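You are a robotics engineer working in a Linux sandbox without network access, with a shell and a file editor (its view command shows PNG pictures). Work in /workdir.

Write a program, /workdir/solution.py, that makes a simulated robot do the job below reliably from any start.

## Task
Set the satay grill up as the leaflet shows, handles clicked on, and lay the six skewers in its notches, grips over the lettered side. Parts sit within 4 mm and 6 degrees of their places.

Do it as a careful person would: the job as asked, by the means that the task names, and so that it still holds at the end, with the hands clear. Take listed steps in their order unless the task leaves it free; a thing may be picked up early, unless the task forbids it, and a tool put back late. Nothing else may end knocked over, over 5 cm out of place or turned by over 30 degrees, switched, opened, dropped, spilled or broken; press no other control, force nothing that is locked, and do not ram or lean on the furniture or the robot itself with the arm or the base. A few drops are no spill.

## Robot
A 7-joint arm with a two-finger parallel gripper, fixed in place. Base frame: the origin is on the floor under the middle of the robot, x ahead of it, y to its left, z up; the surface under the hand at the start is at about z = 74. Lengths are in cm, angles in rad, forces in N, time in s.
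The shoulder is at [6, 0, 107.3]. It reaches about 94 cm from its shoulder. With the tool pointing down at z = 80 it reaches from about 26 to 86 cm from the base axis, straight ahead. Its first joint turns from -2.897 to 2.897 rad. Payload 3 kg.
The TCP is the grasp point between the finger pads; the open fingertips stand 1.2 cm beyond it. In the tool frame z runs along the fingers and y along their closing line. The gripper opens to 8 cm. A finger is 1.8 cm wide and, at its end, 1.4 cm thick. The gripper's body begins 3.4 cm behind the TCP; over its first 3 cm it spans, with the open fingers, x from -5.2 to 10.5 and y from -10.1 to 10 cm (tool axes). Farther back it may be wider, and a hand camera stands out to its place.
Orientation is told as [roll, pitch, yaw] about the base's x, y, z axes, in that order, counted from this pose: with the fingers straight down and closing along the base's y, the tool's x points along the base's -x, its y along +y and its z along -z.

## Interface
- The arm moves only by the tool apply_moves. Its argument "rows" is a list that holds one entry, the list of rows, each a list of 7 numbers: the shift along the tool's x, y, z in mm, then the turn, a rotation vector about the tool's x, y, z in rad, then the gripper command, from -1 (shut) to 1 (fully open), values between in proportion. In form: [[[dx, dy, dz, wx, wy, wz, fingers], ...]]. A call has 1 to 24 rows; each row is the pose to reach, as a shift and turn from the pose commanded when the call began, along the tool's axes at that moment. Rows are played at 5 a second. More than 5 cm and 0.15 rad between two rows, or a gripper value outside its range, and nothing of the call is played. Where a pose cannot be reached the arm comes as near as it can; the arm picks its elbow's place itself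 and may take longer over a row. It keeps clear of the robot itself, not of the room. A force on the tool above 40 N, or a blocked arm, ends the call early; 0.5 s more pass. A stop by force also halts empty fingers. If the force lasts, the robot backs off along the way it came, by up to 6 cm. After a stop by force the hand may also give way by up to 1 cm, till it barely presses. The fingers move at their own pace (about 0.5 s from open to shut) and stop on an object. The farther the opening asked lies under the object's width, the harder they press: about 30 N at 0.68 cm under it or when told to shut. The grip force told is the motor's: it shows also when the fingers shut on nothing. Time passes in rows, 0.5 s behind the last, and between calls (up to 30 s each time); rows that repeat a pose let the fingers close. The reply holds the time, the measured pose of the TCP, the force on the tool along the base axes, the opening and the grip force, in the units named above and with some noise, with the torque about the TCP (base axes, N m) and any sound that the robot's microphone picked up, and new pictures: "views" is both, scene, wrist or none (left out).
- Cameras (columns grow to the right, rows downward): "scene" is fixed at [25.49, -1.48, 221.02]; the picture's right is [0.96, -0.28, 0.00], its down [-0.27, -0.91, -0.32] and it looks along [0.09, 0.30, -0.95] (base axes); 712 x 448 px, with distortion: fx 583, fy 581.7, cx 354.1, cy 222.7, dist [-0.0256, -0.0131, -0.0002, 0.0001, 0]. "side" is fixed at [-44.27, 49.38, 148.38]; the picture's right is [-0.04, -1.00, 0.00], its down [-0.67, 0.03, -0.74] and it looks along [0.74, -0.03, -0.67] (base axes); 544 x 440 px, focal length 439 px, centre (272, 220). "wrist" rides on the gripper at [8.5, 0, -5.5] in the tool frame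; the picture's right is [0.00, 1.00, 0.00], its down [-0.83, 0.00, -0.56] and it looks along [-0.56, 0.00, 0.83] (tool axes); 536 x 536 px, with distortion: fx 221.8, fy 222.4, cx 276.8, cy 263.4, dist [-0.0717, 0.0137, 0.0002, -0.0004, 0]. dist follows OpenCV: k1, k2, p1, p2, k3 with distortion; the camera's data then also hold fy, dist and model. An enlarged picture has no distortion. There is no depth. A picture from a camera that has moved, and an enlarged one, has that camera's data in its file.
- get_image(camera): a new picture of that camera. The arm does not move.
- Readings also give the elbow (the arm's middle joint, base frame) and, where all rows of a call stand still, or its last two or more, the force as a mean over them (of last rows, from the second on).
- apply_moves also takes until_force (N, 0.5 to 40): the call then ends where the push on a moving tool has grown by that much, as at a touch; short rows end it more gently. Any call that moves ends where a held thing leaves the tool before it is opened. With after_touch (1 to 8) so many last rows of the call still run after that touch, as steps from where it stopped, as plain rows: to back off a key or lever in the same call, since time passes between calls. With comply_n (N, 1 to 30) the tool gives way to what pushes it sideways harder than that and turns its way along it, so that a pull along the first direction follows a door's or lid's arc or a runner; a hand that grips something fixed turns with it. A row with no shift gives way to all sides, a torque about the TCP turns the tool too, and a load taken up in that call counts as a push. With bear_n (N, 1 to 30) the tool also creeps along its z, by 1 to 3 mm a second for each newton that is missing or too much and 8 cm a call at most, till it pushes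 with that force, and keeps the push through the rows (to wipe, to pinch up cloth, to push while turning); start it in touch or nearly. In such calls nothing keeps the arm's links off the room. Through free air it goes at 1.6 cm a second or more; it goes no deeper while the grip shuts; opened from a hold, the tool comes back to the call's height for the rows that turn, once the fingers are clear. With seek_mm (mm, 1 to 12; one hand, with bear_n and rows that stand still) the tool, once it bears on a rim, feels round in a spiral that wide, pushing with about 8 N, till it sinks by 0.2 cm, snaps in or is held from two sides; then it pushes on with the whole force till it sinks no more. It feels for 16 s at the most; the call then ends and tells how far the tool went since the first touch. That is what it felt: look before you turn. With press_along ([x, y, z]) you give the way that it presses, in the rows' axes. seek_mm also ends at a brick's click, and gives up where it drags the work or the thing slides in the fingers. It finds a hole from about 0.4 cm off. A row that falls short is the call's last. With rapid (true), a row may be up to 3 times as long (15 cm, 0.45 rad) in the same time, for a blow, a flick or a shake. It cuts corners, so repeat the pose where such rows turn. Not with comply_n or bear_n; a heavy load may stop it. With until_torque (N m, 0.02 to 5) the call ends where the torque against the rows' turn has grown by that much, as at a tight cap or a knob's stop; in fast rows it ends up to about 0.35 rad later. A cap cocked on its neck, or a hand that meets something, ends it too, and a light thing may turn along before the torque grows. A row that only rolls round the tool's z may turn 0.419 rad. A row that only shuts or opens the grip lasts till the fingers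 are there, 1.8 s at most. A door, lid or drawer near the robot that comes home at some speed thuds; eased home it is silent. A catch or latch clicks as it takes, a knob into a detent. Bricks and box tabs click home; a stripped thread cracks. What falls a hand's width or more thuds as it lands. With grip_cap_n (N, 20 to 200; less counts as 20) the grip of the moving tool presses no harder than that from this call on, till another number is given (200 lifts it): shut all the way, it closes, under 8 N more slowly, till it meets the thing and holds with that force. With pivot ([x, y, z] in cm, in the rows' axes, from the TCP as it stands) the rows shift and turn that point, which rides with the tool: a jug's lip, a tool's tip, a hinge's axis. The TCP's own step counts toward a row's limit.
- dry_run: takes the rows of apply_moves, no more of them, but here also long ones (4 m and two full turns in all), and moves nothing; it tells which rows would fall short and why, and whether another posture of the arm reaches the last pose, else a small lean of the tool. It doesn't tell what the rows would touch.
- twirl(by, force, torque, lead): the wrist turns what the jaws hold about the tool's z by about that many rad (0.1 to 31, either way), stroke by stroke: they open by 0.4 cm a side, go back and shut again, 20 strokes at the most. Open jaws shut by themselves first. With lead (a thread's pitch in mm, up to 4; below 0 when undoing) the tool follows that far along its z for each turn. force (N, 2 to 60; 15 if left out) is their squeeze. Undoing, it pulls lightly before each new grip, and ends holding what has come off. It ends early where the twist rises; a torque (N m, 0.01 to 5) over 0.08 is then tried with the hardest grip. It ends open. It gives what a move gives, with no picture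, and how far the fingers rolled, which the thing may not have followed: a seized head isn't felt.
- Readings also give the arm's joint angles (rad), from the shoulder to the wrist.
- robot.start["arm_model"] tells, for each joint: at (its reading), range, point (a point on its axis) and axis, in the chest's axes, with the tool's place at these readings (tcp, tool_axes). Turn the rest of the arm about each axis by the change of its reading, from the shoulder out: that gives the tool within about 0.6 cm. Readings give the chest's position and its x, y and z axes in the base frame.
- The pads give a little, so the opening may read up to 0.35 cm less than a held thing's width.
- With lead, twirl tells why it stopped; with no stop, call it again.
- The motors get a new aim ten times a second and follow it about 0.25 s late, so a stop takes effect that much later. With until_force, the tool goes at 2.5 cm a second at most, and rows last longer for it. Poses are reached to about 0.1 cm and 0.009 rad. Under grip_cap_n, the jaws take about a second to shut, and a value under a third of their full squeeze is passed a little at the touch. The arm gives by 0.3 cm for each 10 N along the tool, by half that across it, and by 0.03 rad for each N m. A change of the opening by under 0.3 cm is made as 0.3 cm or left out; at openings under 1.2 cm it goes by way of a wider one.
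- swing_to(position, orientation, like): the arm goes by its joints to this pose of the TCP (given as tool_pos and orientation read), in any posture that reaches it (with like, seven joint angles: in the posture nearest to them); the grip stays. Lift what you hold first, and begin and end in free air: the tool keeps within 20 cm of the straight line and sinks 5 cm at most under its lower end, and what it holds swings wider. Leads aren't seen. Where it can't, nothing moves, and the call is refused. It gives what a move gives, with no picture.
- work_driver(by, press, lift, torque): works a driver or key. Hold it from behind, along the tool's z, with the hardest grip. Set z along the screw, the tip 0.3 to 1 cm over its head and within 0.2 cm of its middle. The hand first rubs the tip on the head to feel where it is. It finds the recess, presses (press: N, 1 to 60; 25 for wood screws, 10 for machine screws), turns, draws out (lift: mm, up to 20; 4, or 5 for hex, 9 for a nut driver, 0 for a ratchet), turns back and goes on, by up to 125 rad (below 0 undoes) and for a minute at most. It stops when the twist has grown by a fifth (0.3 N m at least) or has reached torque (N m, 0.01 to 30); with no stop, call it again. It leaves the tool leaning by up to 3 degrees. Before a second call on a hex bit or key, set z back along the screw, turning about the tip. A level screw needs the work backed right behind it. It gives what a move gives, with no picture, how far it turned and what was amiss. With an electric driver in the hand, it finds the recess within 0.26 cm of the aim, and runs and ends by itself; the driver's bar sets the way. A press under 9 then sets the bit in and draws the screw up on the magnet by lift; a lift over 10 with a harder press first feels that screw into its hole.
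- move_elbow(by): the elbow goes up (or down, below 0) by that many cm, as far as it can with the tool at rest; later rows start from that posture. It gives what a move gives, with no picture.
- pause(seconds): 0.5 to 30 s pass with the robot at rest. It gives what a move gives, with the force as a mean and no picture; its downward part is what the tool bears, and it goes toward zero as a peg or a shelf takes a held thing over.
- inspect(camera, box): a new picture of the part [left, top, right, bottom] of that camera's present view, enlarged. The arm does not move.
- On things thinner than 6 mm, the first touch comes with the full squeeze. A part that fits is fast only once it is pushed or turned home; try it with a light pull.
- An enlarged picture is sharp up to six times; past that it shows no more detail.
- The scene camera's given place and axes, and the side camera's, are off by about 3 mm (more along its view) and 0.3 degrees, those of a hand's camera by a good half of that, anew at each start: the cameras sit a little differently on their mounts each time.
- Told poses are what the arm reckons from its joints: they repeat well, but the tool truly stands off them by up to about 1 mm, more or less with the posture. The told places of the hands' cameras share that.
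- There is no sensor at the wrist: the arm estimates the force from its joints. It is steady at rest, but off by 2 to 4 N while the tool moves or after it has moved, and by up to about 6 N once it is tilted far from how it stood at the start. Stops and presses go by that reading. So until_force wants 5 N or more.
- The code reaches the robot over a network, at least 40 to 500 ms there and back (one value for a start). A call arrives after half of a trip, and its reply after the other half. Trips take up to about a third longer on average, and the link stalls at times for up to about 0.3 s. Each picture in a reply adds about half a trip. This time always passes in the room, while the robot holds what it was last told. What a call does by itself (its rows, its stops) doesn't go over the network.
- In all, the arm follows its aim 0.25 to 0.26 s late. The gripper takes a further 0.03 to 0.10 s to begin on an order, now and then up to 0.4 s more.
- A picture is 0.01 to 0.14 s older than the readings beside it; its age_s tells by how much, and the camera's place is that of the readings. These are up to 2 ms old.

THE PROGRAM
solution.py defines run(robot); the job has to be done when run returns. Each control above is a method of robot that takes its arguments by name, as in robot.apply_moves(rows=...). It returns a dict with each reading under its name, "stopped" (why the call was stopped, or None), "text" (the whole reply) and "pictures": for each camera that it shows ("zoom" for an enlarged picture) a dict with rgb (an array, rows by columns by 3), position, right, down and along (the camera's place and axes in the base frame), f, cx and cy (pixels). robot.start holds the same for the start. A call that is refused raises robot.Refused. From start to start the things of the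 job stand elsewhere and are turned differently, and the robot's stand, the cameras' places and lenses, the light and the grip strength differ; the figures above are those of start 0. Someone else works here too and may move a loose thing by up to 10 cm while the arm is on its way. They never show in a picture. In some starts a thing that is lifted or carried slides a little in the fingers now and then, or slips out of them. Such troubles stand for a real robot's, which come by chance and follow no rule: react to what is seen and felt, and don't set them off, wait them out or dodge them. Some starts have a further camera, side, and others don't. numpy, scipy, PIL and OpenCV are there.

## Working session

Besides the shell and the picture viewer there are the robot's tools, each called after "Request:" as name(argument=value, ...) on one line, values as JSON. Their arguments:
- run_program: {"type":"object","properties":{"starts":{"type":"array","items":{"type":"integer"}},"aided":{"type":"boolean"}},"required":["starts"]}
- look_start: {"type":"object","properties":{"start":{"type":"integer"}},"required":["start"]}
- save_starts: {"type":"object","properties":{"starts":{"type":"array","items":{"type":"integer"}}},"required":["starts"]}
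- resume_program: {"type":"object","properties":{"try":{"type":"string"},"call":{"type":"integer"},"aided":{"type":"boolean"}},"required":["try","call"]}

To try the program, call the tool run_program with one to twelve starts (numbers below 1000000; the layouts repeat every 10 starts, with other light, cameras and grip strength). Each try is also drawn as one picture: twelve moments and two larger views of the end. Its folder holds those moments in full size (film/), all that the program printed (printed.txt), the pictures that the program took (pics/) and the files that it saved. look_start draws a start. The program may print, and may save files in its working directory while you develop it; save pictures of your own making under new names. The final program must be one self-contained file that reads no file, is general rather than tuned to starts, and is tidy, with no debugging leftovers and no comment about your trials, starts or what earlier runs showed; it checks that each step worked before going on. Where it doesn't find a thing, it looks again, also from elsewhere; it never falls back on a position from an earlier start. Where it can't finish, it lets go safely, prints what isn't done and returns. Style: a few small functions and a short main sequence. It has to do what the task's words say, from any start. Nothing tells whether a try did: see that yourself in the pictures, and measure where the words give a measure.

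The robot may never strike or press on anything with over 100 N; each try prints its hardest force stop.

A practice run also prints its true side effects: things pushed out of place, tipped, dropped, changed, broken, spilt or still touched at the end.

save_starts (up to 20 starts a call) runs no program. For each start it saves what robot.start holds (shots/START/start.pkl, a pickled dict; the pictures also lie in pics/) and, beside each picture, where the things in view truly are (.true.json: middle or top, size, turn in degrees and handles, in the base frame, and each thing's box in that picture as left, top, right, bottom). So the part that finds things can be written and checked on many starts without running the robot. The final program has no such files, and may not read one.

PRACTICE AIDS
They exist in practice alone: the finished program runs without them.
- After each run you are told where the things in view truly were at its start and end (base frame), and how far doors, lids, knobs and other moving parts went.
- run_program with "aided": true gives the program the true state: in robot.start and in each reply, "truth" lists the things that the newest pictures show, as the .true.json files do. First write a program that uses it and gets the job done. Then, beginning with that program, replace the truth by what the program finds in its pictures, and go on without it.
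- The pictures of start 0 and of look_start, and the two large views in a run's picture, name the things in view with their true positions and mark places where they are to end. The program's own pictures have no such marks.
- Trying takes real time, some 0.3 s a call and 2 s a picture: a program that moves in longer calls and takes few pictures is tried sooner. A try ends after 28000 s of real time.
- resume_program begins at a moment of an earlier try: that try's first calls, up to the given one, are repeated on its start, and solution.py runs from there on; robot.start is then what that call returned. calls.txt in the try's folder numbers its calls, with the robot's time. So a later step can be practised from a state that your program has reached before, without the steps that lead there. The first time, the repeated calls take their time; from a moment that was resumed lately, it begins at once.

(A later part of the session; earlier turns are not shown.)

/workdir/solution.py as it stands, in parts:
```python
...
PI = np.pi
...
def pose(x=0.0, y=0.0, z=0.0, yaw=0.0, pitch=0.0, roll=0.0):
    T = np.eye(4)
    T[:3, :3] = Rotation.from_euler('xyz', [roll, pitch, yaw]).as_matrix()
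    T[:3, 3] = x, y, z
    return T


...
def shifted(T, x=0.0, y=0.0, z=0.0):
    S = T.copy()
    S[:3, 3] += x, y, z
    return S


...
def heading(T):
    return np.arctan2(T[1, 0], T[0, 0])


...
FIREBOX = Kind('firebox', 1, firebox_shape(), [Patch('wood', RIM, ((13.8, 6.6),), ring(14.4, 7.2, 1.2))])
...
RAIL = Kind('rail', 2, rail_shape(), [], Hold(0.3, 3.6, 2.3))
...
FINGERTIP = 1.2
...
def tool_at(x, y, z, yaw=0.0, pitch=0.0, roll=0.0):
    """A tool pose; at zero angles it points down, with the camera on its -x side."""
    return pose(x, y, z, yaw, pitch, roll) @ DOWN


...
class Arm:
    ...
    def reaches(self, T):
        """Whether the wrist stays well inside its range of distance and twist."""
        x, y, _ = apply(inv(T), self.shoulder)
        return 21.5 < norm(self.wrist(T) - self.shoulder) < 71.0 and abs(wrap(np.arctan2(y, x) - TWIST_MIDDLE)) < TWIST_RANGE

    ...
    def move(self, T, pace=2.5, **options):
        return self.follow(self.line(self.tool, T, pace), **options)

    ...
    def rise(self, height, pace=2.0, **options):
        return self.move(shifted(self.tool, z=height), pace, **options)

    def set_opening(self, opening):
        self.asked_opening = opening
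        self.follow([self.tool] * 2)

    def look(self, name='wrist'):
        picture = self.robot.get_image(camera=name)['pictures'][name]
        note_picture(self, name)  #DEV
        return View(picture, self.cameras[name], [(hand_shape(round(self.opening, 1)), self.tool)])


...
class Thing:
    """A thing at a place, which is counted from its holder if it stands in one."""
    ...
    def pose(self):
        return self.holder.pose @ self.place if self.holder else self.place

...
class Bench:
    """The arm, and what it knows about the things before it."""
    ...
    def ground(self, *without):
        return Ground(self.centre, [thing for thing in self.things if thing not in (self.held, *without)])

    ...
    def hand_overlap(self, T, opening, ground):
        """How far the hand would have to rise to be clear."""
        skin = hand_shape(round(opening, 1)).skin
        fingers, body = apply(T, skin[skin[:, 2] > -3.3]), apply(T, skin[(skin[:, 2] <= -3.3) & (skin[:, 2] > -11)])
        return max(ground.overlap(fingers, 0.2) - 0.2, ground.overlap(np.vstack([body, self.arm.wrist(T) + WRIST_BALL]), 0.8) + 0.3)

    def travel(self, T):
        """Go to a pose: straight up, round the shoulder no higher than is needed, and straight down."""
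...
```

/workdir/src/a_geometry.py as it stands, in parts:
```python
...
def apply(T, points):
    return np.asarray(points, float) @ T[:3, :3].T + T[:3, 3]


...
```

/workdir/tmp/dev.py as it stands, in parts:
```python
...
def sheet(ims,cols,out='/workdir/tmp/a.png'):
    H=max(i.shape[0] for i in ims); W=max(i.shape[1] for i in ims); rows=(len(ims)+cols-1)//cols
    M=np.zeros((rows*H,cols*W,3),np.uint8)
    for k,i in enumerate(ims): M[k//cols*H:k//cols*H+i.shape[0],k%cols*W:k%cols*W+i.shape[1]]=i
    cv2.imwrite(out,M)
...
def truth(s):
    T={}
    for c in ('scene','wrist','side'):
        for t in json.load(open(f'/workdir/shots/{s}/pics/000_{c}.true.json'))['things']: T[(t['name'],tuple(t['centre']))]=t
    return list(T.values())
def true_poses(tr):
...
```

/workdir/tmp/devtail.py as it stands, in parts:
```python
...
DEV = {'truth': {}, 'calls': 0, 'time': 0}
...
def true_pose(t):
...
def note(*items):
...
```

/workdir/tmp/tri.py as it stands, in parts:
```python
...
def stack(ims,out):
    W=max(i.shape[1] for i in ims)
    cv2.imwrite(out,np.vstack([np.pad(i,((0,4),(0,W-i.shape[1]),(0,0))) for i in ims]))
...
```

```bash
cd /workdir && cat src/c_seeing.py
```

```text
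# ---------------------------------------------------------------- pictures

def ramp(value, low, high):
    return np.clip((value - low) / (high - low), 0, 1)


def likeness(material, colour):
    """How well colours (log brightness, log red/green, log green/blue) suit a material, 0 to 1."""
    _, red, yellow = np.moveaxis(colour, -1, 0)
    if material == 'teal':
        return ramp(-red, 0.06, 0.2) * ramp(yellow, 0.5, 0.3)
    if material == 'brown':
        return ramp(red - 0.5 * yellow, 0.06, 0.14)
    if material == 'bamboo':
        return ramp(yellow - 0.7 * red, 0.08, 0.2) * ramp(red, -0.1, 0)
    if material == 'wood':
        return ramp(red, 0.05, 0.12) * ramp(yellow, 0.11, 0.2)
    if material == 'green':
        return ramp(-red, 0.08, 0.2) * ramp(yellow, 0.25, 0.45)
    if material == 'orange':
        return ramp(red, 0.1, 0.2) * ramp(yellow, 0.15, 0.3) * ramp(yellow - 2.5 * red, 0.1, -0.1)
    if material == 'food':
        return ramp(np.hypot(red, yellow), 0.18, 0.32)
    return ramp(np.hypot(red, yellow), 0.2, 0.1)


@dataclass
class Camera:
    """What has been learnt about a camera: the error of its told pose, and its colour cast."""
    mount: np.ndarray = field(default_factory=lambda: np.eye(4))
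    greys: list = field(default_factory=list)

    @property
    def cast(self):
        return np.r_[0, np.median(self.greys[:7], axis=0)]


class View:
    """A picture with its geometry; `hidden` lists (shape, pose) of what rides in front of the lens."""

    def __init__(self, picture, camera, hidden=()):
        self.picture, self.camera, self.hidden = picture, camera, list(hidden)
        axes = np.column_stack([picture['right'], picture['down'], picture['along']])
        self.told = step_pose(np.r_[picture['position'], Rotation.from_matrix(axes).as_rotvec()])
        rgb = picture['rgb'].astype(np.float32) + 4
        red, green, blue = cv2.split(np.log(cv2.GaussianBlur(rgb, (0, 0), 0.8)))
        self.image = cv2.merge([np.log(cv2.GaussianBlur(rgb.mean(axis=2), (0, 0), 0.6)), red - green, green - blue])
        camera.greys.append(np.percentile(self.image[::4, ::4, 1:], 20, axis=(0, 1)))

    @property
    def frame(self):
        return self.told @ self.camera.mount

    @property
    def eye(self):
        return self.frame[:3, 3]

    def project(self, points):
        """Pixel positions; far outside the picture for points that the lens does not take in."""
        local = apply(inv(self.frame), points)
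        depth = np.maximum(local[..., 2], 1e-3)
        x, y = np.clip(local[..., 0] / depth, -2, 2), np.clip(local[..., 1] / depth, -2, 2)
        k1, k2, p1, p2, k3 = self.picture.get('dist', np.zeros(5))
        r2 = x * x + y * y
        gain = 1 + r2 * (k1 + r2 * (k2 + r2 * k3))
        u = self.picture['f'] * (x * gain + 2 * p1 * x * y + p2 * (r2 + 2 * x * x)) + self.picture['cx']
        v = self.picture.get('fy', self.picture['f']) * (y * gain + p1 * (r2 + 2 * y * y) + 2 * p2 * x * y) + self.picture['cy']
        return np.where(((r2 < 3.5) & (depth > 1))[..., None], np.stack([u, v], -1) - 0.5, -1000.0)

    def sees(self, points, margin=3):
        pixel = self.project(points)
        return ((pixel > margin) & (pixel < np.array(self.image.shape[1::-1]) - 1 - margin)).all(axis=-1)

    def clear_to(self, point, others):
        """Whether nothing that is known stands between the lens and a point."""
        return all(shape.entries(T, self.eye, [point]).min() > 1 for shape, T in [*self.hidden, *others])

    def colours(self, points):
        """The colours at a two-dimensional array of points."""
        pixel = self.project(points).astype(np.float32)
        return cv2.remap(self.image, pixel, None, cv2.INTER_LINEAR, borderMode=cv2.BORDER_REPLICATE) - self.camera.cast


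# ---------------------------------------------------------------- spotting things

CELL = 0.4


class Chart:
    """A view redrawn as seen from straight above, over a square about a centre."""

    def __init__(self, view, centre, half):
        self.view, self.layers = view, {}
        steps = np.arange(-half, half, CELL)
        self.grid = np.stack([*np.meshgrid(centre[0] + steps, centre[1] + steps), np.full((len(steps),) * 2, centre[2])], -1)

    def layer(self, material, z):
        """How much each cell at that height looks like the material."""
        if (material, z) not in self.layers:
            points = self.grid + [0, 0, z]
            colour = self.view.colours(points).astype(np.float32)
            window = np.ones((int((13 if material == 'black' else 6.2) / CELL) | 1,) * 2)
            darkness = cv2.morphologyEx(colour[..., 0], cv2.MORPH_BLACKHAT, window)
            if material == 'ink':
                suits = ramp(darkness, 0.1, 0.35)
            elif material == 'white':
                backdrop = colour[..., 0] + darkness
                suits = ramp(backdrop - cv2.blur(backdrop, window.shape), 0, 0.05)
            elif material == 'black':
                suits = ramp(darkness, 0.4, 0.85) * ramp(np.hypot(colour[..., 1], colour[..., 2]), 0.3, 0.18)
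            elif material == 'brown':
                suits = ramp(darkness, 0.15, 0.35) * likeness('brown', colour)
            else:
                suits = likeness(material, colour)
            self.layers[material, z] = (suits * self.view.sees(points)).astype(np.float32)
        return self.layers[material, z]

    def spot(self, kind, least=0.3):
        """The places that look like this kind of thing, as (score, pose), best first."""
        best, best_yaw = np.zeros((2, *self.grid.shape[:2]))
        turns = int(kind.period * min(np.ptp(kind.shape.corners[:, :2], axis=0).max(), 22) / 1.4)
        for yaw in np.arange(turns) * kind.period / turns:
            scores = [cv2.filter2D(self.layer(patch.material, patch.z), -1, stencil(patch, yaw))
                      for patch in kind.patches]
            score = np.prod(np.maximum(scores, 0.03), axis=0) ** (1 / len(scores))
            best_yaw[score > best], best = yaw, np.maximum(best, score)
        peaks = np.nonzero((best > least) & (best == ndimage.maximum_filter(best, int(4 / CELL))))
        spots = [(score, pose(*point + [0, 0, kind.rest], yaw))
                 for score, point, yaw in zip(best[peaks], self.grid[peaks], best_yaw[peaks])]
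        return sorted(spots, key=lambda spot: -spot[0])


@lru_cache(2048)
def stencil(patch, yaw):
    """The filter that takes the mean inside a turned patch less the mean outside it."""
    size = max(np.hypot(max(np.abs(span(x))), max(np.abs(span(y)))) for x, y in patch.inside + patch.outside)
    steps = CELL * np.arange(-int(size / CELL) - 1, int(size / CELL) + 2)
    turned = (steps[None] + 1j * steps[:, None]) * np.exp(-1j * yaw)

    def within(value, extent):
        low, high = span(extent)
        return ramp(np.minimum(value - low, high - value), -CELL / 2, CELL / 2)

    def mean(rectangles):
        cover = sum(within(turned.real, x) * within(turned.imag, y) for x, y in rectangles)
        return cover / max(np.sum(cover), 1)

    return (mean(patch.inside) - 1.8 * mean(patch.outside)).astype(np.float32)


# ---------------------------------------------------------------- fitting shapes to edges

def edge_candidates(view, shape, T, reach, others):
    """For each outline point: how a step of the part or camera moves it, and the edges found across it."""
    point, along, out, material = shape.outline(T, view.eye, [*view.hidden, *others])
    seen = view.sees(point, 6)
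    point, along, out, material = point[seen], along[seen], out[seen], material[seen]
    if len(point) == 0:
        return np.zeros((0, 12)), np.zeros((0, 41)), np.zeros((0, 41)), np.zeros(0)
    pixel = 0.02 / norm(view.project(point + 0.02 * out) - view.project(point), axis=1)
    stride = np.maximum(0.7 * pixel, reach / 20)[:, None]
    offset = stride * np.arange(-23, 24)
    line = point[:, None] + offset[..., None] * out[:, None]
    colour = np.mean([view.colours(line + (k * pixel[:, None] * along)[:, None]) for k in (-1.5, 0, 1.5)], axis=0)
    change = norm((colour[:, 2:] - colour[:, :-2]) * [1, 1.2, 1], axis=2)
    before, middle, after = change[:, 1:-3], change[:, 2:-2], change[:, 3:-1]
    peak = (middle >= before) & (middle > after)
    offset = offset[:, 3:-3] + peak * stride * 0.5 * (after - before) / np.maximum(2 * middle - before - after, 1e-6)
    strength = peak * middle ** 2 / (middle ** 2 + 0.12 ** 2)
    for name in set(material) - {'steel', 'paper', 'white'}:
        inside, outside = colour[material == name, :-6], colour[material == name, 6:]
        if name == 'black':
            gate = ramp(outside[..., 0] - inside[..., 0], 0.05, 0.35) * (0.4 + 0.6 * likeness('plain', inside))
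        else:
            gate = likeness(name, inside) * (1 - 0.7 * likeness(name, outside))
        strength[material == name] *= gate
    levers = []
    for frame, sign in ((T, 1), (view.frame, -1)):
        normal = sign * out @ frame[:3, :3]
        levers += [normal, np.cross(apply(inv(frame), point), normal)]
    return np.hstack(levers), offset, strength, pixel


@dataclass
class Fit:
    pose: np.ndarray
    support: float
    points: int

    def good(self, support=0.5, points=20):
        return self.support >= support and self.points >= points


def fit(shape, guess, views, slack, reach=0.6, others=(), mount_slack=(1e-6,) * 6):
    """Move a shape from the guess onto the pictures' edges.

    The slack says how far each of the six freedoms (in the shape's axes) is likely to be off.
    With mount_slack the camera's mount is corrected along with it.
    """
    T, camera = guess, views[0].camera
    mount = camera.mount
    stiffness = 1 / np.r_[slack, mount_slack] ** 2
    for reach in (reach, reach / 2, min(reach / 4, 0.2)):
        found = [edge_candidates(view, shape, T, reach, others) for view in views]
        lever, offset, strength, pixel = (np.concatenate(column) for column in zip(*found))
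        if len(pixel) < 8:
            return Fit(guess, 0.0, len(pixel))
        drift = np.r_[step_between(guess, T), step_between(mount, camera.mount)]
        step, rows = np.zeros(12), np.arange(len(pixel))
        for share in (0.7, 0.5, 0.35, 0.25, 0.2, 0.2):
            window = np.hypot(share * reach, 1.2 * pixel)
            score = strength * np.exp(-0.5 * ((offset - (lever @ step)[:, None]) / window[:, None]) ** 2)
            best = score.argmax(axis=1)
            weight = score[rows, best] / (pixel ** 2 + 0.06 ** 2) * min(1, 40 * len(views) / len(pixel))
            step = np.linalg.solve((lever.T * weight) @ lever + np.diag(stiffness),
                                   lever.T @ (weight * offset[rows, best]) - stiffness * drift)
        T = T @ step_pose(step[:6])
        camera.mount = camera.mount @ step_pose(step[6:])
    near = np.abs(offset - (lever @ step)[:, None]) < (1.2 * pixel + 0.04)[:, None]
    return Fit(T, float(ramp((strength * near).max(axis=1), 0.1, 0.4).mean()), len(pixel))
```

```bash
cd /workdir && cat src/d_arm.py src/e_bench.py
```

```text
# ---------------------------------------------------------------- the arm

DOWN = np.diag([-1.0, 1.0, -1.0, 1.0])
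FINGERTIP = 1.2
TWIST_MIDDLE, TWIST_RANGE = 0.78, 2.65
WRIST_BALL = 7.5 * unit(np.array(list(itertools.product(np.linspace(-1, 1, 7), np.linspace(-1, 1, 7), [-0.6]))))


def tool_at(x, y, z, yaw=0.0, pitch=0.0, roll=0.0):
    """A tool pose; at zero angles it points down, with the camera on its -x side."""
    return pose(x, y, z, yaw, pitch, roll) @ DOWN


def tips_at(x, y, z, yaw=0.0, pitch=0.0):
    """The tool pose that has the lowest edge of the fingertips at a point."""
    T = tool_at(0, 0, 0, yaw, pitch)
    return shifted(T, *([x, y, z] - apply(T, [0.9 * np.sign(-pitch), 0, FINGERTIP])))


class Arm:
    def __init__(self, robot):
        self.robot, self.reply = robot, robot.start
        self.shoulder = np.array(robot.start['chest position']) + robot.start['arm_model']['point'][1]
        self.cameras = {name: Camera() for name in robot.start['pictures']}
        self.asked_opening = self.opening

    @property
    def tool(self):
        return tool_at(*self.reply['tool_pos'], *self.reply['orientation'][::-1])

    @property
    def opening(self):
        return self.reply['opening']

    def wrist(self, T):
        inwards = unit(apply(inv(T), self.shoulder)[:2])
        return apply(T, [*(8.8 * inwards), -20.7])

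    def reaches(self, T):
        """Whether the wrist stays well inside its range of distance and twist."""
        x, y, _ = apply(inv(T), self.shoulder)
        return 21.5 < norm(self.wrist(T) - self.shoulder) < 71.0 and abs(wrap(np.arctan2(y, x) - TWIST_MIDDLE)) < TWIST_RANGE

    def polar(self, T):
        """A pose as bearing and radius from the shoulder, height, twist and lean."""
        x, y, _ = T[:3, 3] - self.shoulder
        bearing = np.arctan2(y, x)
        turn = Rotation.from_matrix((pose(yaw=-bearing) @ T @ DOWN)[:3, :3])
        twist = TWIST_MIDDLE + wrap(2 * np.arctan2(*turn.as_quat()[2:]) - TWIST_MIDDLE)
        lean = (turn * Rotation.from_euler('z', -twist)).as_rotvec()
        return np.array([bearing, np.hypot(x, y), T[2, 3], twist, *lean[:2]])

    def from_polar(self, bearing, radius, z, twist=0.0, *lean):
        lean = lean or (0.0, 0.0)
        return pose(*self.shoulder[:2], z, bearing) @ step_pose([radius, 0, 0, *lean, 0]) @ tool_at(0, 0, 0, twist)

    def arc(self, A, B):
        """Poses from A to B, going round the shoulder."""
        start, change = self.polar(A), self.polar(B) - self.polar(A)
        turn = np.hypot(change[0] + change[3], norm(change[4:]))
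        count = int(max(np.hypot(change[0] * (start[1] + max(change[1], 0)), norm(change[1:3])) / 3, turn / 0.11)) + 1
        return [self.from_polar(*(start + change * i / count)) for i in range(count + 1)]

    @staticmethod
    def line(A, B, pace):
        """Poses from A to B, at most `pace` cm apart."""
        step = step_between(A, B)
        count = int(np.ceil(max(norm(step[:3]) / pace, norm(step[3:]) / min(0.12, 0.08 * pace), 1)))
        return [A @ step_pose(step * (i + 1) / count) for i in range(count)]

    def follow(self, path, **options):
        """Play a list of poses; returns whether it ran to its end."""
        fingers = float(np.clip(self.asked_opening / 4 - 1, -1, 1))
        for first in range(0, len(path), 24):
            tool = self.tool
            rows = [[*(step_between(tool, T) * [10, 10, 10, 1, 1, 1]).tolist(), fingers] for T in path[first:first + 24]]
            self.reply = self.robot.apply_moves(rows=[rows], **options)
            note_reply(self.reply, path[first:first + 24][-1])  #DEV
            if self.reply['stopped'] or norm(step_between(self.tool, path[first:first + 24][-1])[:3]) > 1.5:
                return False
        return True

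    def move(self, T, pace=2.5, **options):
        return self.follow(self.line(self.tool, T, pace), **options)

    def settle(self, T):
        """Go to a pose close by, and trim away what the arm falls short of it."""
        for _ in range(3):
            error = step_between(self.tool, T)
            if norm(error[:3]) < 0.06 and norm(error[3:]) < 0.006:
                break
            self.move(T, 1.0)

    def rise(self, height, pace=2.0, **options):
        return self.move(shifted(self.tool, z=height), pace, **options)

    def set_opening(self, opening):
        self.asked_opening = opening
        self.follow([self.tool] * 2)

    def look(self, name='wrist'):
        picture = self.robot.get_image(camera=name)['pictures'][name]
        note_picture(self, name)  #DEV
        return View(picture, self.cameras[name], [(hand_shape(round(self.opening, 1)), self.tool)])


# ---------------------------------------------------------------- what stands where

@dataclass(eq=False)
class Thing:
    """A thing at a place, which is counted from its holder if it stands in one."""
    kind: Kind
    place: np.ndarray
    holder: 'Thing' = None

    @property
    def pose(self):
        return self.holder.pose @ self.place if self.holder else self.place

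    def put(self, T, holder=None):
        self.place, self.holder = inv(holder.pose) @ T if holder else T, holder

    @property
    def grip_point(self):
        """The middle of the top of the piece that it is held by."""
        return apply(self.pose, [self.kind.hold.along[0], 0, self.kind.hold.top])


class Ground:
    """The height of the table and of the things on it, cell by cell."""
    CELL, CELLS = 0.2, 800

    def __init__(self, centre, things):
        self.origin = centre[:2] - self.CELL * self.CELLS / 2
        self.tops = {0: np.full((self.CELLS,) * 2, centre[2], np.float32)}
        for thing in things:
            for solid, planes in zip(thing.kind.shape.solids, thing.kind.shape.planes):
                self.stamp(apply(thing.pose, solid.corners), planes @ inv(thing.pose))

    def cells(self, points):
        return np.clip(np.round((points[..., :2] - self.origin) / self.CELL).astype(int), 0, self.CELLS - 1)

    def stamp(self, corners, planes):
        low, high = self.cells(corners.min(axis=0) - 0.5), self.cells(corners.max(axis=0) + 0.5)
        x, y = (self.origin[i] + self.CELL * np.arange(low[i], high[i]) for i in (0, 1))
        top, bottom = np.inf, -np.inf
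        for nx, ny, nz, offset in planes:
            z = (0.08 * np.hypot(nx, ny) - offset - nx * x[:, None] - ny * y) / (nz or 1e-9)
            top, bottom = (np.minimum(top, z), bottom) if nz >= 0 else (top, np.maximum(bottom, z))
        patch = self.tops[0][low[0]:high[0], low[1]:high[1]]
        patch[:] = np.where((top >= bottom) & (top > patch), top, patch)

    def height(self, points, berth=0):
        """The greatest height within `berth` of each point."""
        if berth not in self.tops:
            disc = cv2.getStructuringElement(cv2.MORPH_ELLIPSE, (2 * round(berth / self.CELL) + 1,) * 2)
            self.tops[berth] = cv2.dilate(self.tops[0], disc)
        return self.tops[berth][tuple(np.moveaxis(self.cells(points), -1, 0))]

    def overlap(self, points, berth):
        """How far the points would have to rise to be clear."""
        return (self.height(points, berth) - points[:, 2]).max()


class Bench:
    """The arm, and what it knows about the things before it."""

    def __init__(self, robot):
        self.arm = Arm(robot)
        self.things, self.box, self.held, self.grip, self.table = [], None, None, None, None
        self.centre = np.array([*self.arm.tool[:2, 3], TABLE])

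    def loose(self, kind):
        return [thing for thing in self.things if thing.kind is kind and thing.holder is not self.box]

    def ground(self, *without):
        return Ground(self.centre, [thing for thing in self.things if thing not in (self.held, *without)])

    def neighbours(self, thing):
        """Shapes and poses of what may hide a thing's edges."""
        rails = [(RAIL.shape, thing.pose @ slot) for slot in STAND_SLOTS if thing.kind is STAND]
        return rails + [(other.kind.shape, other.pose) for other in self.things if other is not thing
                        and other.kind not in (LEAFLET, BOARD) and distance(other.pose, thing.pose) < 35]

    def hand_overlap(self, T, opening, ground):
        """How far the hand would have to rise to be clear."""
        skin = hand_shape(round(opening, 1)).skin
        fingers, body = apply(T, skin[skin[:, 2] > -3.3]), apply(T, skin[(skin[:, 2] <= -3.3) & (skin[:, 2] > -11)])
        return max(ground.overlap(fingers, 0.2) - 0.2, ground.overlap(np.vstack([body, self.arm.wrist(T) + WRIST_BALL]), 0.8) + 0.3)

    def travel(self, T):
        """Go to a pose: straight up, round the shoulder no higher than is needed, and straight down."""
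        arm, ground = self.arm, self.ground()
        load = hand_shape(round(max(arm.opening, arm.asked_opening), 1)).skin
        if self.held:
            load = np.vstack([load, apply(inv(self.grip), self.held.kind.shape.skin)])
        path = arm.arc(arm.tool, T)
        z = [P[2, 3] + max(0, 1.5 + ground.overlap(np.vstack([apply(P, load), arm.wrist(P) + WRIST_BALL]), 2.0)) for P in path]
        z = ndimage.maximum_filter1d(z, 3)
        z = np.minimum(np.maximum.accumulate(z), np.maximum.accumulate(z[::-1])[::-1])
        path = [shifted(P, z=height - P[2, 3]) for P, height in zip(path, z)]
        legs = [[P for A, B in zip(path, path[1:]) for P in arm.line(A, B, 3.5)]]
        legs = [arm.line(arm.tool, path[0], 2.0)] + legs + [arm.line(path[-1], T, 2.0)]
        for leg in legs:
            if norm(step_between(arm.tool, leg[-1])) > 0.3 and not arm.follow(leg):
                raise Trouble('the arm was stopped on its way')

    # ------------------------------------------------------------ finding the firebox

    def find_box(self):
        """Spot the firebox, from other places if need be, then measure it from all four sides."""
        arm = self.arm
        bearing, _, z = arm.polar(arm.tool)[:3]
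        for turn in (0, -0.7, 0.7, -1.3, 1.3):
            if turn:
                self.travel(arm.from_polar(np.clip(bearing + turn, -1.8, 1.8), 45, max(z, TABLE + 34)))
            spots = [spot for name in ('scene', 'wrist') for spot in Chart(arm.look(name), self.centre, 70).spot(FIREBOX, 0.75)]
            if spots:
                self.box = Thing(FIREBOX, max(spots, key=lambda spot: spot[0])[1])
                self.things, self.centre = [self.box], self.box.pose[:3, 3].copy()
                return
        raise Trouble('the firebox was not found')

    def measure_box(self):
        """Fit the firebox and the hand camera's mount together; returns the views taken."""
        arm, box, views = self.arm, self.box, []
        bearing = arm.polar(box.pose)[0]
        for twist, height in ((-1.5, 26), (0, 20), (1.5, 26), (3.1, 21)):
            self.travel(tool_at(*self.centre + [0, 0, height], bearing + twist) @ pose(9))
            views.append(arm.look())
        spots = Chart(views[0], self.centre, 30).spot(FIREBOX)[:1]
        found = max((fit(FIREBOX.shape, T, views, [2, 2, 0.1, 1e-4, 1e-4, 0.1], 1.6) for T in [box.pose, *(T for _, T in spots)]),
                    key=lambda found: found.support)
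        if not found.good(0.25):
            raise Trouble('the firebox could not be measured')
        box.put(max((found.pose, found.pose @ pose(yaw=PI)), key=lambda T: lettering(T, views)))
        note('rough box', found, FIREBOX)  #DEV
        box.put(pose(*box.pose[:2, 3], self.feel_rim() - RIM, heading(box.pose)))
        found = fit(FIREBOX.shape, box.pose, views, [1, 1, 0.01, 1e-4, 1e-4, 0.1], 0.8, mount_slack=[0.2] * 3 + [0.004] * 3)
        note('box', found, FIREBOX, six(arm.cameras['wrist'].mount))  #DEV
        box.put(found.pose)
        note('lettering', lettering(box.pose, views), lettering(box.pose @ pose(yaw=PI), views))  #DEV
        self.centre = box.pose[:3, 3].copy()
        return views

    def feel_rim(self):
        """The height of the rim, by a light touch."""
        arm = self.arm
        rim = max((apply(self.box.pose, [0, side * (WIDTH - WALL / 2), RIM]) for side in SIDES), key=lambda point: norm(point[:2]))
        arm.asked_opening = 0
        self.travel(tips_at(*rim + [0, 0, 1.0], heading(arm.tool @ DOWN)))
        arm.rise(-2.0, 0.1, until_force=6)
        note('touch', arm.reply['stopped'], arm.reply['force'])  #DEV
        if not arm.reply['stopped']:
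            raise Trouble('the firebox is not where it was seen')
        return arm.tool[2, 3] - FINGERTIP

    def refit_box(self, view):
        found = fit(FIREBOX.shape, self.box.pose, [view], [0.2, 0.2, 0.03, 1e-4, 1e-4, 0.005], 0.5, self.neighbours(self.box))
        note('refit box', found, FIREBOX)  #DEV
        if found.good(0.35):
            self.box.put(found.pose)
        return found.good(0.35)

    # ------------------------------------------------------------ finding the loose things

    def survey(self, kinds, views=(), height=36):
        """Look over the table from two places, and list anew the loose things of these kinds."""
        arm, views = self.arm, list(views)
        bearing = arm.polar(self.box.pose)[0]
        for turn in sorted((-0.55, 0.55), key=lambda turn: abs(bearing + turn - arm.polar(arm.tool)[0])):
            self.travel(arm.from_polar(bearing + turn, 52, self.centre[2] + height))
            views += [arm.look('scene'), arm.look()]
        self.take_stock(kinds, views)

    def take_stock(self, kinds, views):
        charts = [Chart(view, self.centre, min(65, 1.3 * (view.eye[2] - self.centre[2]))) for view in views]
        close = [view for view in views if view.camera is self.arm.cameras['wrist']]
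        for kind in kinds:
            gone = self.loose(kind)
            self.things = [thing for thing in self.things if thing not in gone and thing.holder not in gone]
            spots = sorted((spot for chart in charts for spot in self.sightings(kind, chart)), key=lambda spot: -spot[0])
            finds = [(score, self.refit(self.at_rest(kind, T), close, 1.6)) for score, T in apart(spots)[:kind.count + 5]]
            note('finds', [(round(score, 2), round(found.support, 2), found.points) for score, found in finds])  #DEV
            for score, found in sorted(finds, key=lambda find: -find[0] - find[1].support):
                twins = [thing for thing in self.things if thing.kind is kind]
                if len(twins) < kind.count and found.good(0.6) and all(distance(found.pose, twin.pose) > 2.5 for twin in twins):
                    self.things.append(Thing(kind, found.pose))
                    note('seen', found, kind)  #DEV
                    if kind is STAND:
                        self.things += [Thing(RAIL, slot, self.things[-1]) for slot in STAND_SLOTS]

    def sightings(self, kind, chart):
        """Spots that are neither behind the firebox or leaflet nor under the robot."""
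        screens = [(thing.kind.shape, thing.pose) for thing in self.things
                   if thing.kind in (FIREBOX, LEAFLET) and thing.kind is not kind]
        return [(score, T) for score, T in chart.spot(kind)
                if self.arm.polar(T)[1] > 20 and chart.view.clear_to(T[:3, 3] + [0, 0, 2.5], screens)]

    def at_rest(self, kind, T):
        """A thing at a spot; a skewer's height goes by whether its grip is over the board."""
        thing = Thing(kind, pose(*T[:2, 3], self.centre[2] + kind.rest, heading(T)))
        for board in self.loose(BOARD) if kind.rest else ():
            if (np.abs(apply(inv(board.pose), thing.grip_point)[:2]) < BOARD_SIZE[:2]).all():
                thing.put(shifted(thing.pose, z=BOARD_SIZE[2]))
        return thing

    def refit(self, thing, views, reach):
        """Fit a thing near its place; only skewers and what is in the firebox can lie askew."""
        askew = thing.kind.rest or thing.holder is self.box
        slack = [1, 1, 0.5, 0.15, 0.03, 0.1] if askew else [1, 1, 0.05, 0.005, 0.005, 0.1]
        return fit(thing.kind.shape, thing.pose, views, slack, reach, self.neighbours(thing))

    def locate(self, thing, view):
        """Find a thing in a close view, at its place or near it; returns whether it is there."""
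        guesses = [thing]
        if thing.holder and thing.holder is not self.box:
            self.locate(thing.holder, view)
        elif not thing.holder:
            twins = [other for other in self.loose(thing.kind) if other is not thing]
            for _, T in self.sightings(thing.kind, Chart(view, [*thing.pose[:2, 3], self.centre[2]], 26))[:3]:
                if distance(T, thing.pose) < 14 and all(distance(T, other.pose) > 3 for other in twins):
                    turn = thing.kind.period * round(wrap(heading(thing.pose) - heading(T)) / thing.kind.period)
                    guesses.append(self.at_rest(thing.kind, T @ pose(yaw=turn)))
        self.things.remove(thing)
        found = max((self.refit(guess, [view], 1.0) for guess in guesses), key=lambda found: found.support * min(found.points, 40))
        self.things.append(thing)
        note('locate', found, thing.kind)  #DEV
        if found.good(0.6):
            thing.put(found.pose, thing.holder)
        return found.good(0.6)


def apart(spots):
    """The spots, less those that lie on an earlier one."""
    return [(score, T) for i, (score, T) in enumerate(spots) if all(distance(T, U) > 2 for _, U in spots[:i])]


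def lettering(box, views):
    """How much print there is on the firebox's -y wall."""
    view = min(views, key=lambda view: apply(inv(box), view.eye)[1])
    x, z = np.meshgrid(np.arange(-10, 10, 0.1), np.arange(3.2, 8.8, 0.2))
    light = view.colours(apply(box, np.stack([x, np.full_like(x, -WIDTH), z], -1)))[..., 0]
    return np.std(light - ndimage.uniform_filter1d(light, 30, axis=1))
```

```bash
cd /workdir && cat tmp/devtail.py tmp/exp3.py tmp/dev.py tmp/t14.py; ls; ls tries* runs* 2>/dev/null
```

```text
np.set_printoptions(precision=2, suppress=True, linewidth=200)
DEV = {'truth': {}, 'calls': 0, 'time': 0}
def six(T):
    r = Rotation.from_matrix(T[:3, :3]).as_euler('xyz', degrees=True)
    return np.r_[T[:3, 3], r[::-1]].round(2) + 0.0
def true_pose(t):
    n = t['name']; x, y, z = t['centre']; a = t['yaw'] * DEG
    if 'firebox' in n: return FIREBOX, pose(x, y, z - 5.1, a)
    if 'grate' in n: return GRATE, pose(x, y, z - 2.25, a + PI / 2)
    if 'log' in n: return LOG, pose(x, y, z - 1.7, a + PI / 2)
    if 'handle' in n: return HANDLE, pose(x, y, z - 1.2, a + PI / 2)
    if 'rail' in n: return RAIL, pose(x, y, z - 1.8, a)
    if 'skewer' in n: return (SHRIMP if 'shrimp' in n else VEGETABLE), pose(x, y, z, a + PI / 2) @ pose(2.4)
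    return None, None
def note(*items):
    out = []
    for i, item in enumerate(items):
        if isinstance(item, Fit):
            out.append(f'{six(item.pose)} s={item.support:.2f} n={item.points}')
            if i + 1 < len(items) and isinstance(items[i + 1], Kind):
                kind = items[i + 1]
                near = [(T, t) for t in DEV['truth'] for k, T in [true_pose(t)] if k is kind]
                if near:
                    T, t = min(near, key=lambda p: distance(p[0], item.pose))
                    e = six(inv(T) @ level(item.pose))[:4]
                    e[3] = (e[3] + kind.period / DEG / 2) % (kind.period / DEG) - kind.period / DEG / 2
                    out.append(f"err={e.round(1) + 0.0}" + (f" tilt={t['tilt']}" if t.get('tilt') else ''))
        elif isinstance(item, Kind): out.append(item.name)
        elif isinstance(item, np.ndarray) and item.shape == (4, 4): out.append(str(six(item)))
        elif isinstance(item, (float, np.floating)): out.append(f'{item:.3f}')
        else: out.append(str(item))
    line = f"[{DEV['calls']} {DEV['time']:.0f}s] " + ' '.join(' '.join(out).split()).replace('[ ', '[').replace(' ]', ']')
    if DEV.get('offline'): print(line)
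    else:
        with open('log.txt', 'a') as f: f.write(line + '\n')
def note_reply(reply, goal):
    DEV['calls'] += 1; DEV['time'] = reply['time']
    extra = [line for line in reply['text'].split('\n') if line.split(':')[0] not in reply and not line.startswith('stops so far')]
    tool = tool_at(*reply['tool_pos'], *reply['orientation'][::-1]); err = step_between(goal, tool)
    if reply['stopped'] or reply.get('heard') or extra or norm(err[:3]) > 0.4 or norm(err[3:]) > 0.04:
        note('  reply', reply['stopped'] or '', reply.get('heard', ''), ' | '.join(extra)[:170], 'at', tool, 'off', err, 'F', reply['force'], 'q', np.array(reply['joint angles']))
def note_picture(arm, name):
    DEV['calls'] += 1
    import json
    with open('looks.txt', 'a') as f:
        f.write(json.dumps([DEV['calls'], name, arm.opening, arm.tool.tolist(), arm.reply['elbow'], arm.cameras[name].mount.tolist()]) + '\n')
def run(robot):
    import json
    bench=Bench(robot)
    DEV['truth']=robot.start.get('truth',[]); json.dump(DEV['truth'],open('truth.json','w'))
    bench.arm.asked_opening=8
    bench.find_box(); note('first',Fit(bench.box.pose,0,0),FIREBOX)
    views=bench.measure_box(); note('final',bench.box.pose)
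    bench.survey([],views)
import sys,json,pickle,glob,time
for _f in sorted(glob.glob('/workdir/src/[a-y]_*.py')): exec(compile(open(_f).read(),_f,'exec'))
np.set_printoptions(precision=2,suppress=True,linewidth=170)
def toolpose(pos,ori):
    T=np.eye(4); T[:3,:3]=Rotation.from_euler('xyz',ori).as_matrix()@np.diag([-1.,1,-1]); T[:3,3]=pos; return T
def oldview(run,name,cam,opening=8.0):
    d=pickle.load(open(f'/workdir/runs/{run}/{name}.pkl','rb'))
    return View(d['pic'],cam,[(hand_shape(opening),toolpose(d['tool_pos'],d['orientation']))])
def six(T):
    r=Rotation.from_matrix(T[:3,:3]).as_euler('xyz',degrees=True); return np.r_[T[:3,3],r[::-1]]
def draw(view,items,scale=1,others=(),gamma=0.7):
    im=(255*(view.picture['rgb'][:,:,::-1]/255.)**gamma).astype(np.uint8)
    im=cv2.resize(im,None,fx=scale,fy=scale,interpolation=cv2.INTER_CUBIC)
    for shape,T in items:
        P,_,_,_=shape.outline(T,view.eye,[*view.hidden,*others])
        for u,v in (view.project(P)+0.5)*scale-0.5:
            if u>-100: cv2.circle(im,(int(round(u*16)),int(round(v*16))),14,(0,0,255),-1,cv2.LINE_AA,4)
    return im
def sheet(ims,cols,out='/workdir/tmp/a.png'):
    H=max(i.shape[0] for i in ims); W=max(i.shape[1] for i in ims); rows=(len(ims)+cols-1)//cols
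    M=np.zeros((rows*H,cols*W,3),np.uint8)
    for k,i in enumerate(ims): M[k//cols*H:k//cols*H+i.shape[0],k%cols*W:k%cols*W+i.shape[1]]=i
    cv2.imwrite(out,M)
def residuals(shape,T,V,reach=0.3,sym=(1,1,0),least=12,others=()):
    R={}
    for v in V:
        lever,off,st,px=edge_candidates(v,shape,T,reach,others)
        if not len(px): continue
        P,al,out,m=shape.outline(T,v.eye,[*v.hidden,*others]); s=v.sees(P,6); P=apply(inv(T),P[s]); out=out[s]@T[:3,:3]; al=al[s]@T[:3,:3]
        b=(st*np.exp(-0.5*(off/(0.8*reach))**2)).argmax(1); r=off[np.arange(len(b)),b]; ok=st[np.arange(len(b)),b]>0.3
        core=shape.samples[np.argmin(norm(P[:,None]-shape.samples[None,:,:3],axis=2),axis=1),:3]
        for p,o,a,x in zip(core[ok],out[ok],al[ok],r[ok]):
            k=np.abs(a).argmax(); sg=np.where(np.array(sym)>0,np.sign(p),1)
            if abs(a[k])<0.99: continue
            key=('xyz'[k],)+tuple(np.round(np.delete(p*sg,k),2).tolist())
            R.setdefault(key,[]).append(np.r_[np.delete(o*sg,k),x])
    for k,v in sorted(R.items()):
        v=np.array(v)
        if len(v)>least: print('   ',k,len(v),'move',np.linalg.solve(v[:,:2].T@v[:,:2]+0.3*np.eye(2),v[:,:2].T@v[:,2]),'n',v[:,:2].mean(0),'r',v[:,2].mean().round(3))
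def vortho(view,T,u,v,w,ur,vr,s=40,gamma=0.6):
    us=np.arange(ur[0],ur[1],1/s); vs=np.arange(vr[1],vr[0],-1/s); X=np.zeros((len(vs),len(us),3))+w
    X[...,u]=us[None]; X[...,v]=vs[:,None]
    im=cv2.remap(view.picture['rgb'][:,:,::-1].copy(),view.project(apply(T,X)).astype(np.float32),None,cv2.INTER_CUBIC)
    im=(255*(im/255.)**gamma).astype(np.uint8)
    for a in range(int(np.ceil(ur[0])),int(ur[1])+1):
        if s<20 and a%5: continue
        for b in range(int(np.ceil(vr[0])),int(vr[1])+1):
          if s>=20 or b%5==0: cv2.drawMarker(im,(int(round((a-ur[0])*s)),int(round((vr[1]-b)*s))),(0,0,255),cv2.MARKER_CROSS,5)
        cv2.putText(im,str(a),(int((a-ur[0])*s)-6,12),0,0.4,(0,255,255),1)
    for b in range(int(np.ceil(vr[0])),int(vr[1])+1): cv2.putText(im,str(b),(0,int((vr[1]-b)*s)+4),0,0.4,(0,255,255),1)
    return im
def shot(s,c):
    d=pickle.load(open(f'/workdir/shots/{s}/start.pkl','rb'))
    return View(d['pictures'][c],Camera(),[(hand_shape(8.0),toolpose(d['tool_pos'],d['orientation']))])
def truth(s):
    T={}
    for c in ('scene','wrist','side'):
        for t in json.load(open(f'/workdir/shots/{s}/pics/000_{c}.true.json'))['things']: T[(t['name'],tuple(t['centre']))]=t
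    return list(T.values())
def true_poses(tr):
    out=[]
    for t in tr:
        n=t['name']; x,y,z=t['centre']; a=t['yaw']*DEG
        if 'firebox' in n: out.append((FIREBOX,pose(x,y,74,a)))
        elif 'grate' in n: out.append((GRATE,pose(x,y,z-2.25,a+PI/2)))
        elif 'log' in n: out.append((LOG,pose(x,y,z-1.7,a+PI/2)))
        elif 'handle' in n: out.append((HANDLE,pose(x,y,z-1.2,a+PI/2)))
        elif 'rail' in n: out.append((RAIL,pose(x,y,z-1.8,a)))
        elif 'skewer' in n: out.append((SHRIMP if 'shrimp' in n else VEGETABLE,pose(x,y,z,a+PI/2)@pose(2.4)))
    r=[T for k,T in out if k is RAIL]
    if len(r)==2: out.append((STAND,pose(*(r[0][:2,3]+r[1][:2,3])/2,74,heading(r[0]))))
    return out
exec(open('/workdir/tmp/devtail.py').read()); DEV['offline']=True
import os
def rundir(name): return sorted(glob.glob(f'/workdir/runs/{name}' if '_' in str(name) else f'/workdir/runs/*_start{name}'))[-1]
def load_pic(f):
    d=json.load(open(f[:-4]+'.json')); d['rgb']=cv2.imread(f)[:,:,::-1].copy(); return d
class Looks:
    """views of a run by call number"""
    def __init__(s,name):
        s.dir=rundir(name); s.rows=[json.loads(l) for l in open(s.dir+'/looks.txt')]
        s.files=[f for f in sorted(glob.glob(s.dir+'/pics/*.png'),key=lambda f:int(os.path.basename(f).split('_')[0])) if not os.path.basename(f).startswith('000')]
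        s.files=s.files[len(s.files)-len(s.rows):]
        s.cams={'wrist':Camera(),'scene':Camera()}; s.calls=[r[0] for r in s.rows]
        for r in s.rows: s.cams[r[1]].mount=np.array(r[5])
        for c in s.calls[:12]: s[c]
        if os.path.exists(s.dir+'/truth.json'): DEV['truth']=json.load(open(s.dir+'/truth.json'))
    def __getitem__(s,call):
        i=s.calls.index(call); r=s.rows[i]
        v=View(load_pic(s.files[i]),s.cams[r[1]],[(hand_shape(round(r[2],1)),np.array(r[3]))]); v.name=r[1]; v.tool=np.array(r[3]); v.opening=r[2]; return v
class FakeRobot:
    start=pickle.load(open('/workdir/shots/0/start.pkl','rb'))
def fake_bench(B):
    b=Bench(FakeRobot); b.box=Thing(FIREBOX,B); b.things=[b.box]; b.centre=B[:3,3].copy(); return b
def logged(name,key):
    import re
    for l in open(rundir(name)+'/log.txt'):
        if key in l:
            x,y,z,a,p,r=map(float,re.search(r'\[([^\]]*)\]',l.split(key)[1]).group(1).split()); yield int(l[1:].split()[0]),pose(x,y,z,a*DEG,p*DEG,r*DEG)
exec(open('/workdir/tmp/dev.py').read())
for s in sys.argv[1:]:
    L=Looks(s); B=next(logged(s,'final'))[1]; b=fake_bench(B); b.arm.cameras=L.cams
    views=[L[c] for c in L.calls[-8:]]; t0=time.time()
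    b.take_stock([LEAFLET,BOARD,STAND,GRATE,HANDLE,LOG,SHRIMP,VEGETABLE],views)
    print('==',s,len(b.things),time.time()-t0)
    pickle.dump([(t.kind.name,t.pose) for t in b.things],open(f'/workdir/tmp/things{s}.pkl','wb'))
pics
runs
shots
solution.py
src
start0
tmp
runs:
002_start1
003_start3
004_start3
005_start3
006_start3
007_start3
008_start3
009_start3
010_start0
010_start9
011_start21
011_start22
011_start23
011_start24
011_start25
011_start26
011_start27
011_start28
```

View /workdir/start0/pics/000_scene.png

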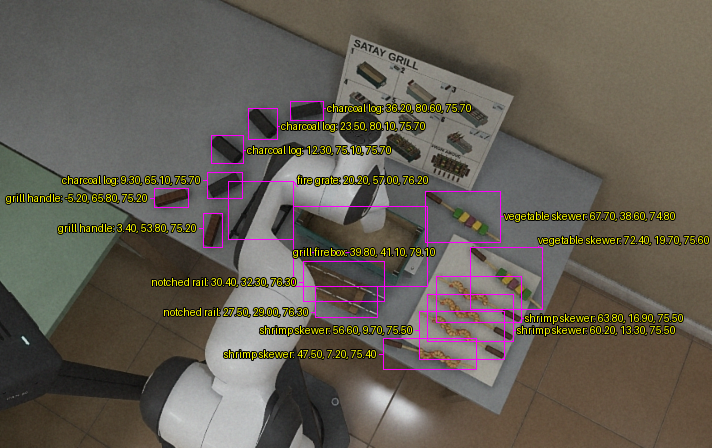

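```bash
cd /workdir && cat > tmp/plan_view.py <<'EOF'
exec(open('/workdir/tmp/dev.py').read())
def top(items, arm=None, s=4, extra=()):
    im=np.full((int(170*s),int(130*s),3),255,np.uint8)
    def px(p): return np.stack([(p[...,0]+30)*s,(85-p[...,1]+10)*s],-1)
    for r in (30,76,80): cv2.circle(im,tuple(px(np.array([6.,0])).astype(int)),int(r*s),(200,200,200))
    for k,T in items:
        for so in k.shape.solids:
            h=cv2.convexHull(px(apply(T,so.corners)).astype(np.int32))
            cv2.polylines(im,[h],True,{'brown':(30,60,140),'food':(0,140,255),'black':(0,0,0),'teal':(160,160,0)}.get(so.material,(130,130,130)))
    for sh,T,c in extra:
        for so in sh.solids:
            cv2.polylines(im,[cv2.convexHull(px(apply(T,so.corners)).astype(np.int32))],True,c)
    return im
if __name__=='__main__':
    ims=[]
    for s in range(10):
        it=true_poses(truth(s)); im=top(it,s=3); cv2.putText(im,str(s),(5,20),0,0.7,(0,0,255),2); ims.append(im[20:-90])
    sheet(ims,5)
EOF
python tmp/plan_view.py; ls tmp/things*.pkl
```

```text
tmp/things21.pkl
tmp/things22.pkl
tmp/things23.pkl
tmp/things24.pkl
tmp/things25.pkl
tmp/things26.pkl
tmp/things27.pkl
tmp/things28.pkl
```

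View /workdir/tmp/a.png

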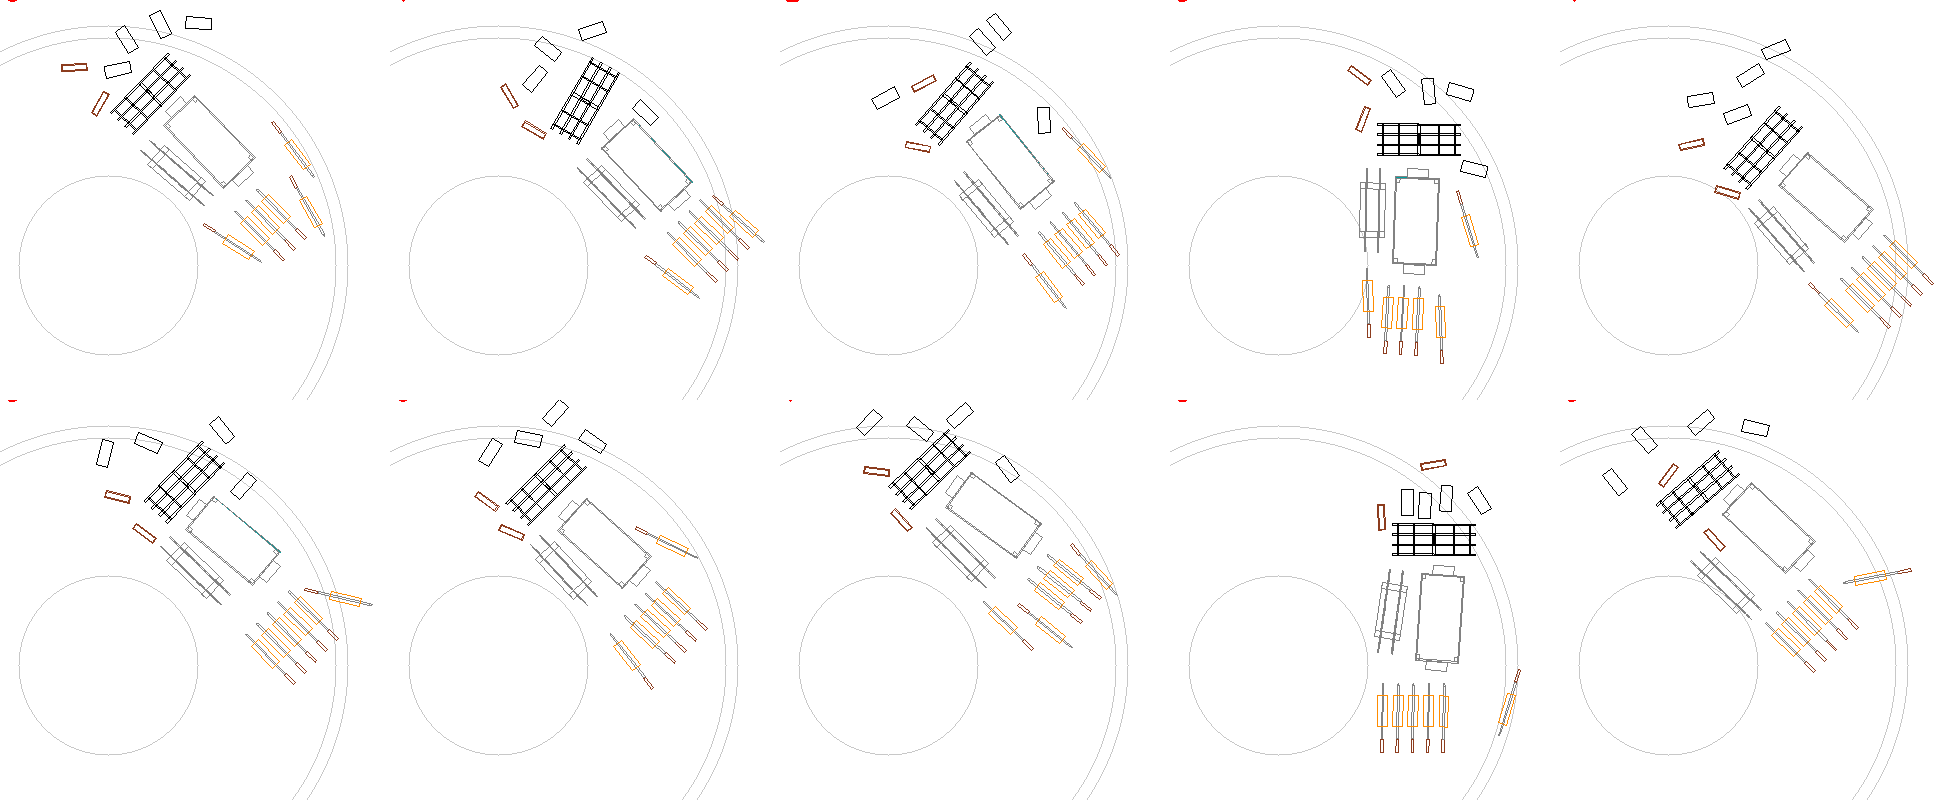

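```bash
cd /workdir && cat > tmp/exp4.py <<'EOF'
def run(robot):
    bench=Bench(robot); arm=bench.arm
    DEV['truth']=tr=robot.start.get('truth',[])
    for t in tr:
        k,T=true_pose(t)
        if k is FIREBOX: bench.box=Thing(k,T); bench.things.append(bench.box); bench.centre=T[:3,3].copy()
        elif k: bench.things.append(Thing(k,T))
    r=[t.pose for t in bench.things if t.kind is RAIL]
    S=pose(*(r[0][:2,3]+r[1][:2,3])/2,74,heading(r[0]))
    if apply(inv(S),bench.box.pose[:3,3])[1]<0: S=S@pose(yaw=PI)
    note('stand',S)
    cands=[S@tool_at(8.1*e,0,0.7+FINGERTIP,y) for e in (-1,1) for y in (PI/2,-PI/2)]
    g=bench.ground()
    for T in cands: note(T,arm.reaches(T),bench.hand_overlap(T,3.6,g))
    T=min((T for T in cands if arm.reaches(T)),key=lambda T:bench.hand_overlap(T,3.6,g))
    arm.asked_opening=3.6
    bench.travel(shifted(T,z=10)); arm.look()
    arm.move(shifted(T,z=3)); arm.look()
    note('down',arm.move(T,0.5,until_force=8),arm.reply['force'])
    arm.set_opening(0); note('grip',arm.opening); arm.look()
    for d in (1,1,-2):
        ok=arm.move(shifted(arm.tool,*(d*S[:3,0])),0.3,until_force=15); note('slide',ok,arm.reply['force'],arm.tool)
        rep=robot.get_image(camera='wrist'); note([ (t['name'],t['centre']) for t in rep.get('truth',[]) if 'rail' in t['name']])
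    arm.set_opening(3.6); arm.rise(12)
EOF
cat src/[a-y]_*.py tmp/devtail.py tmp/exp4.py > solution.py
```

```text
(no output)
```

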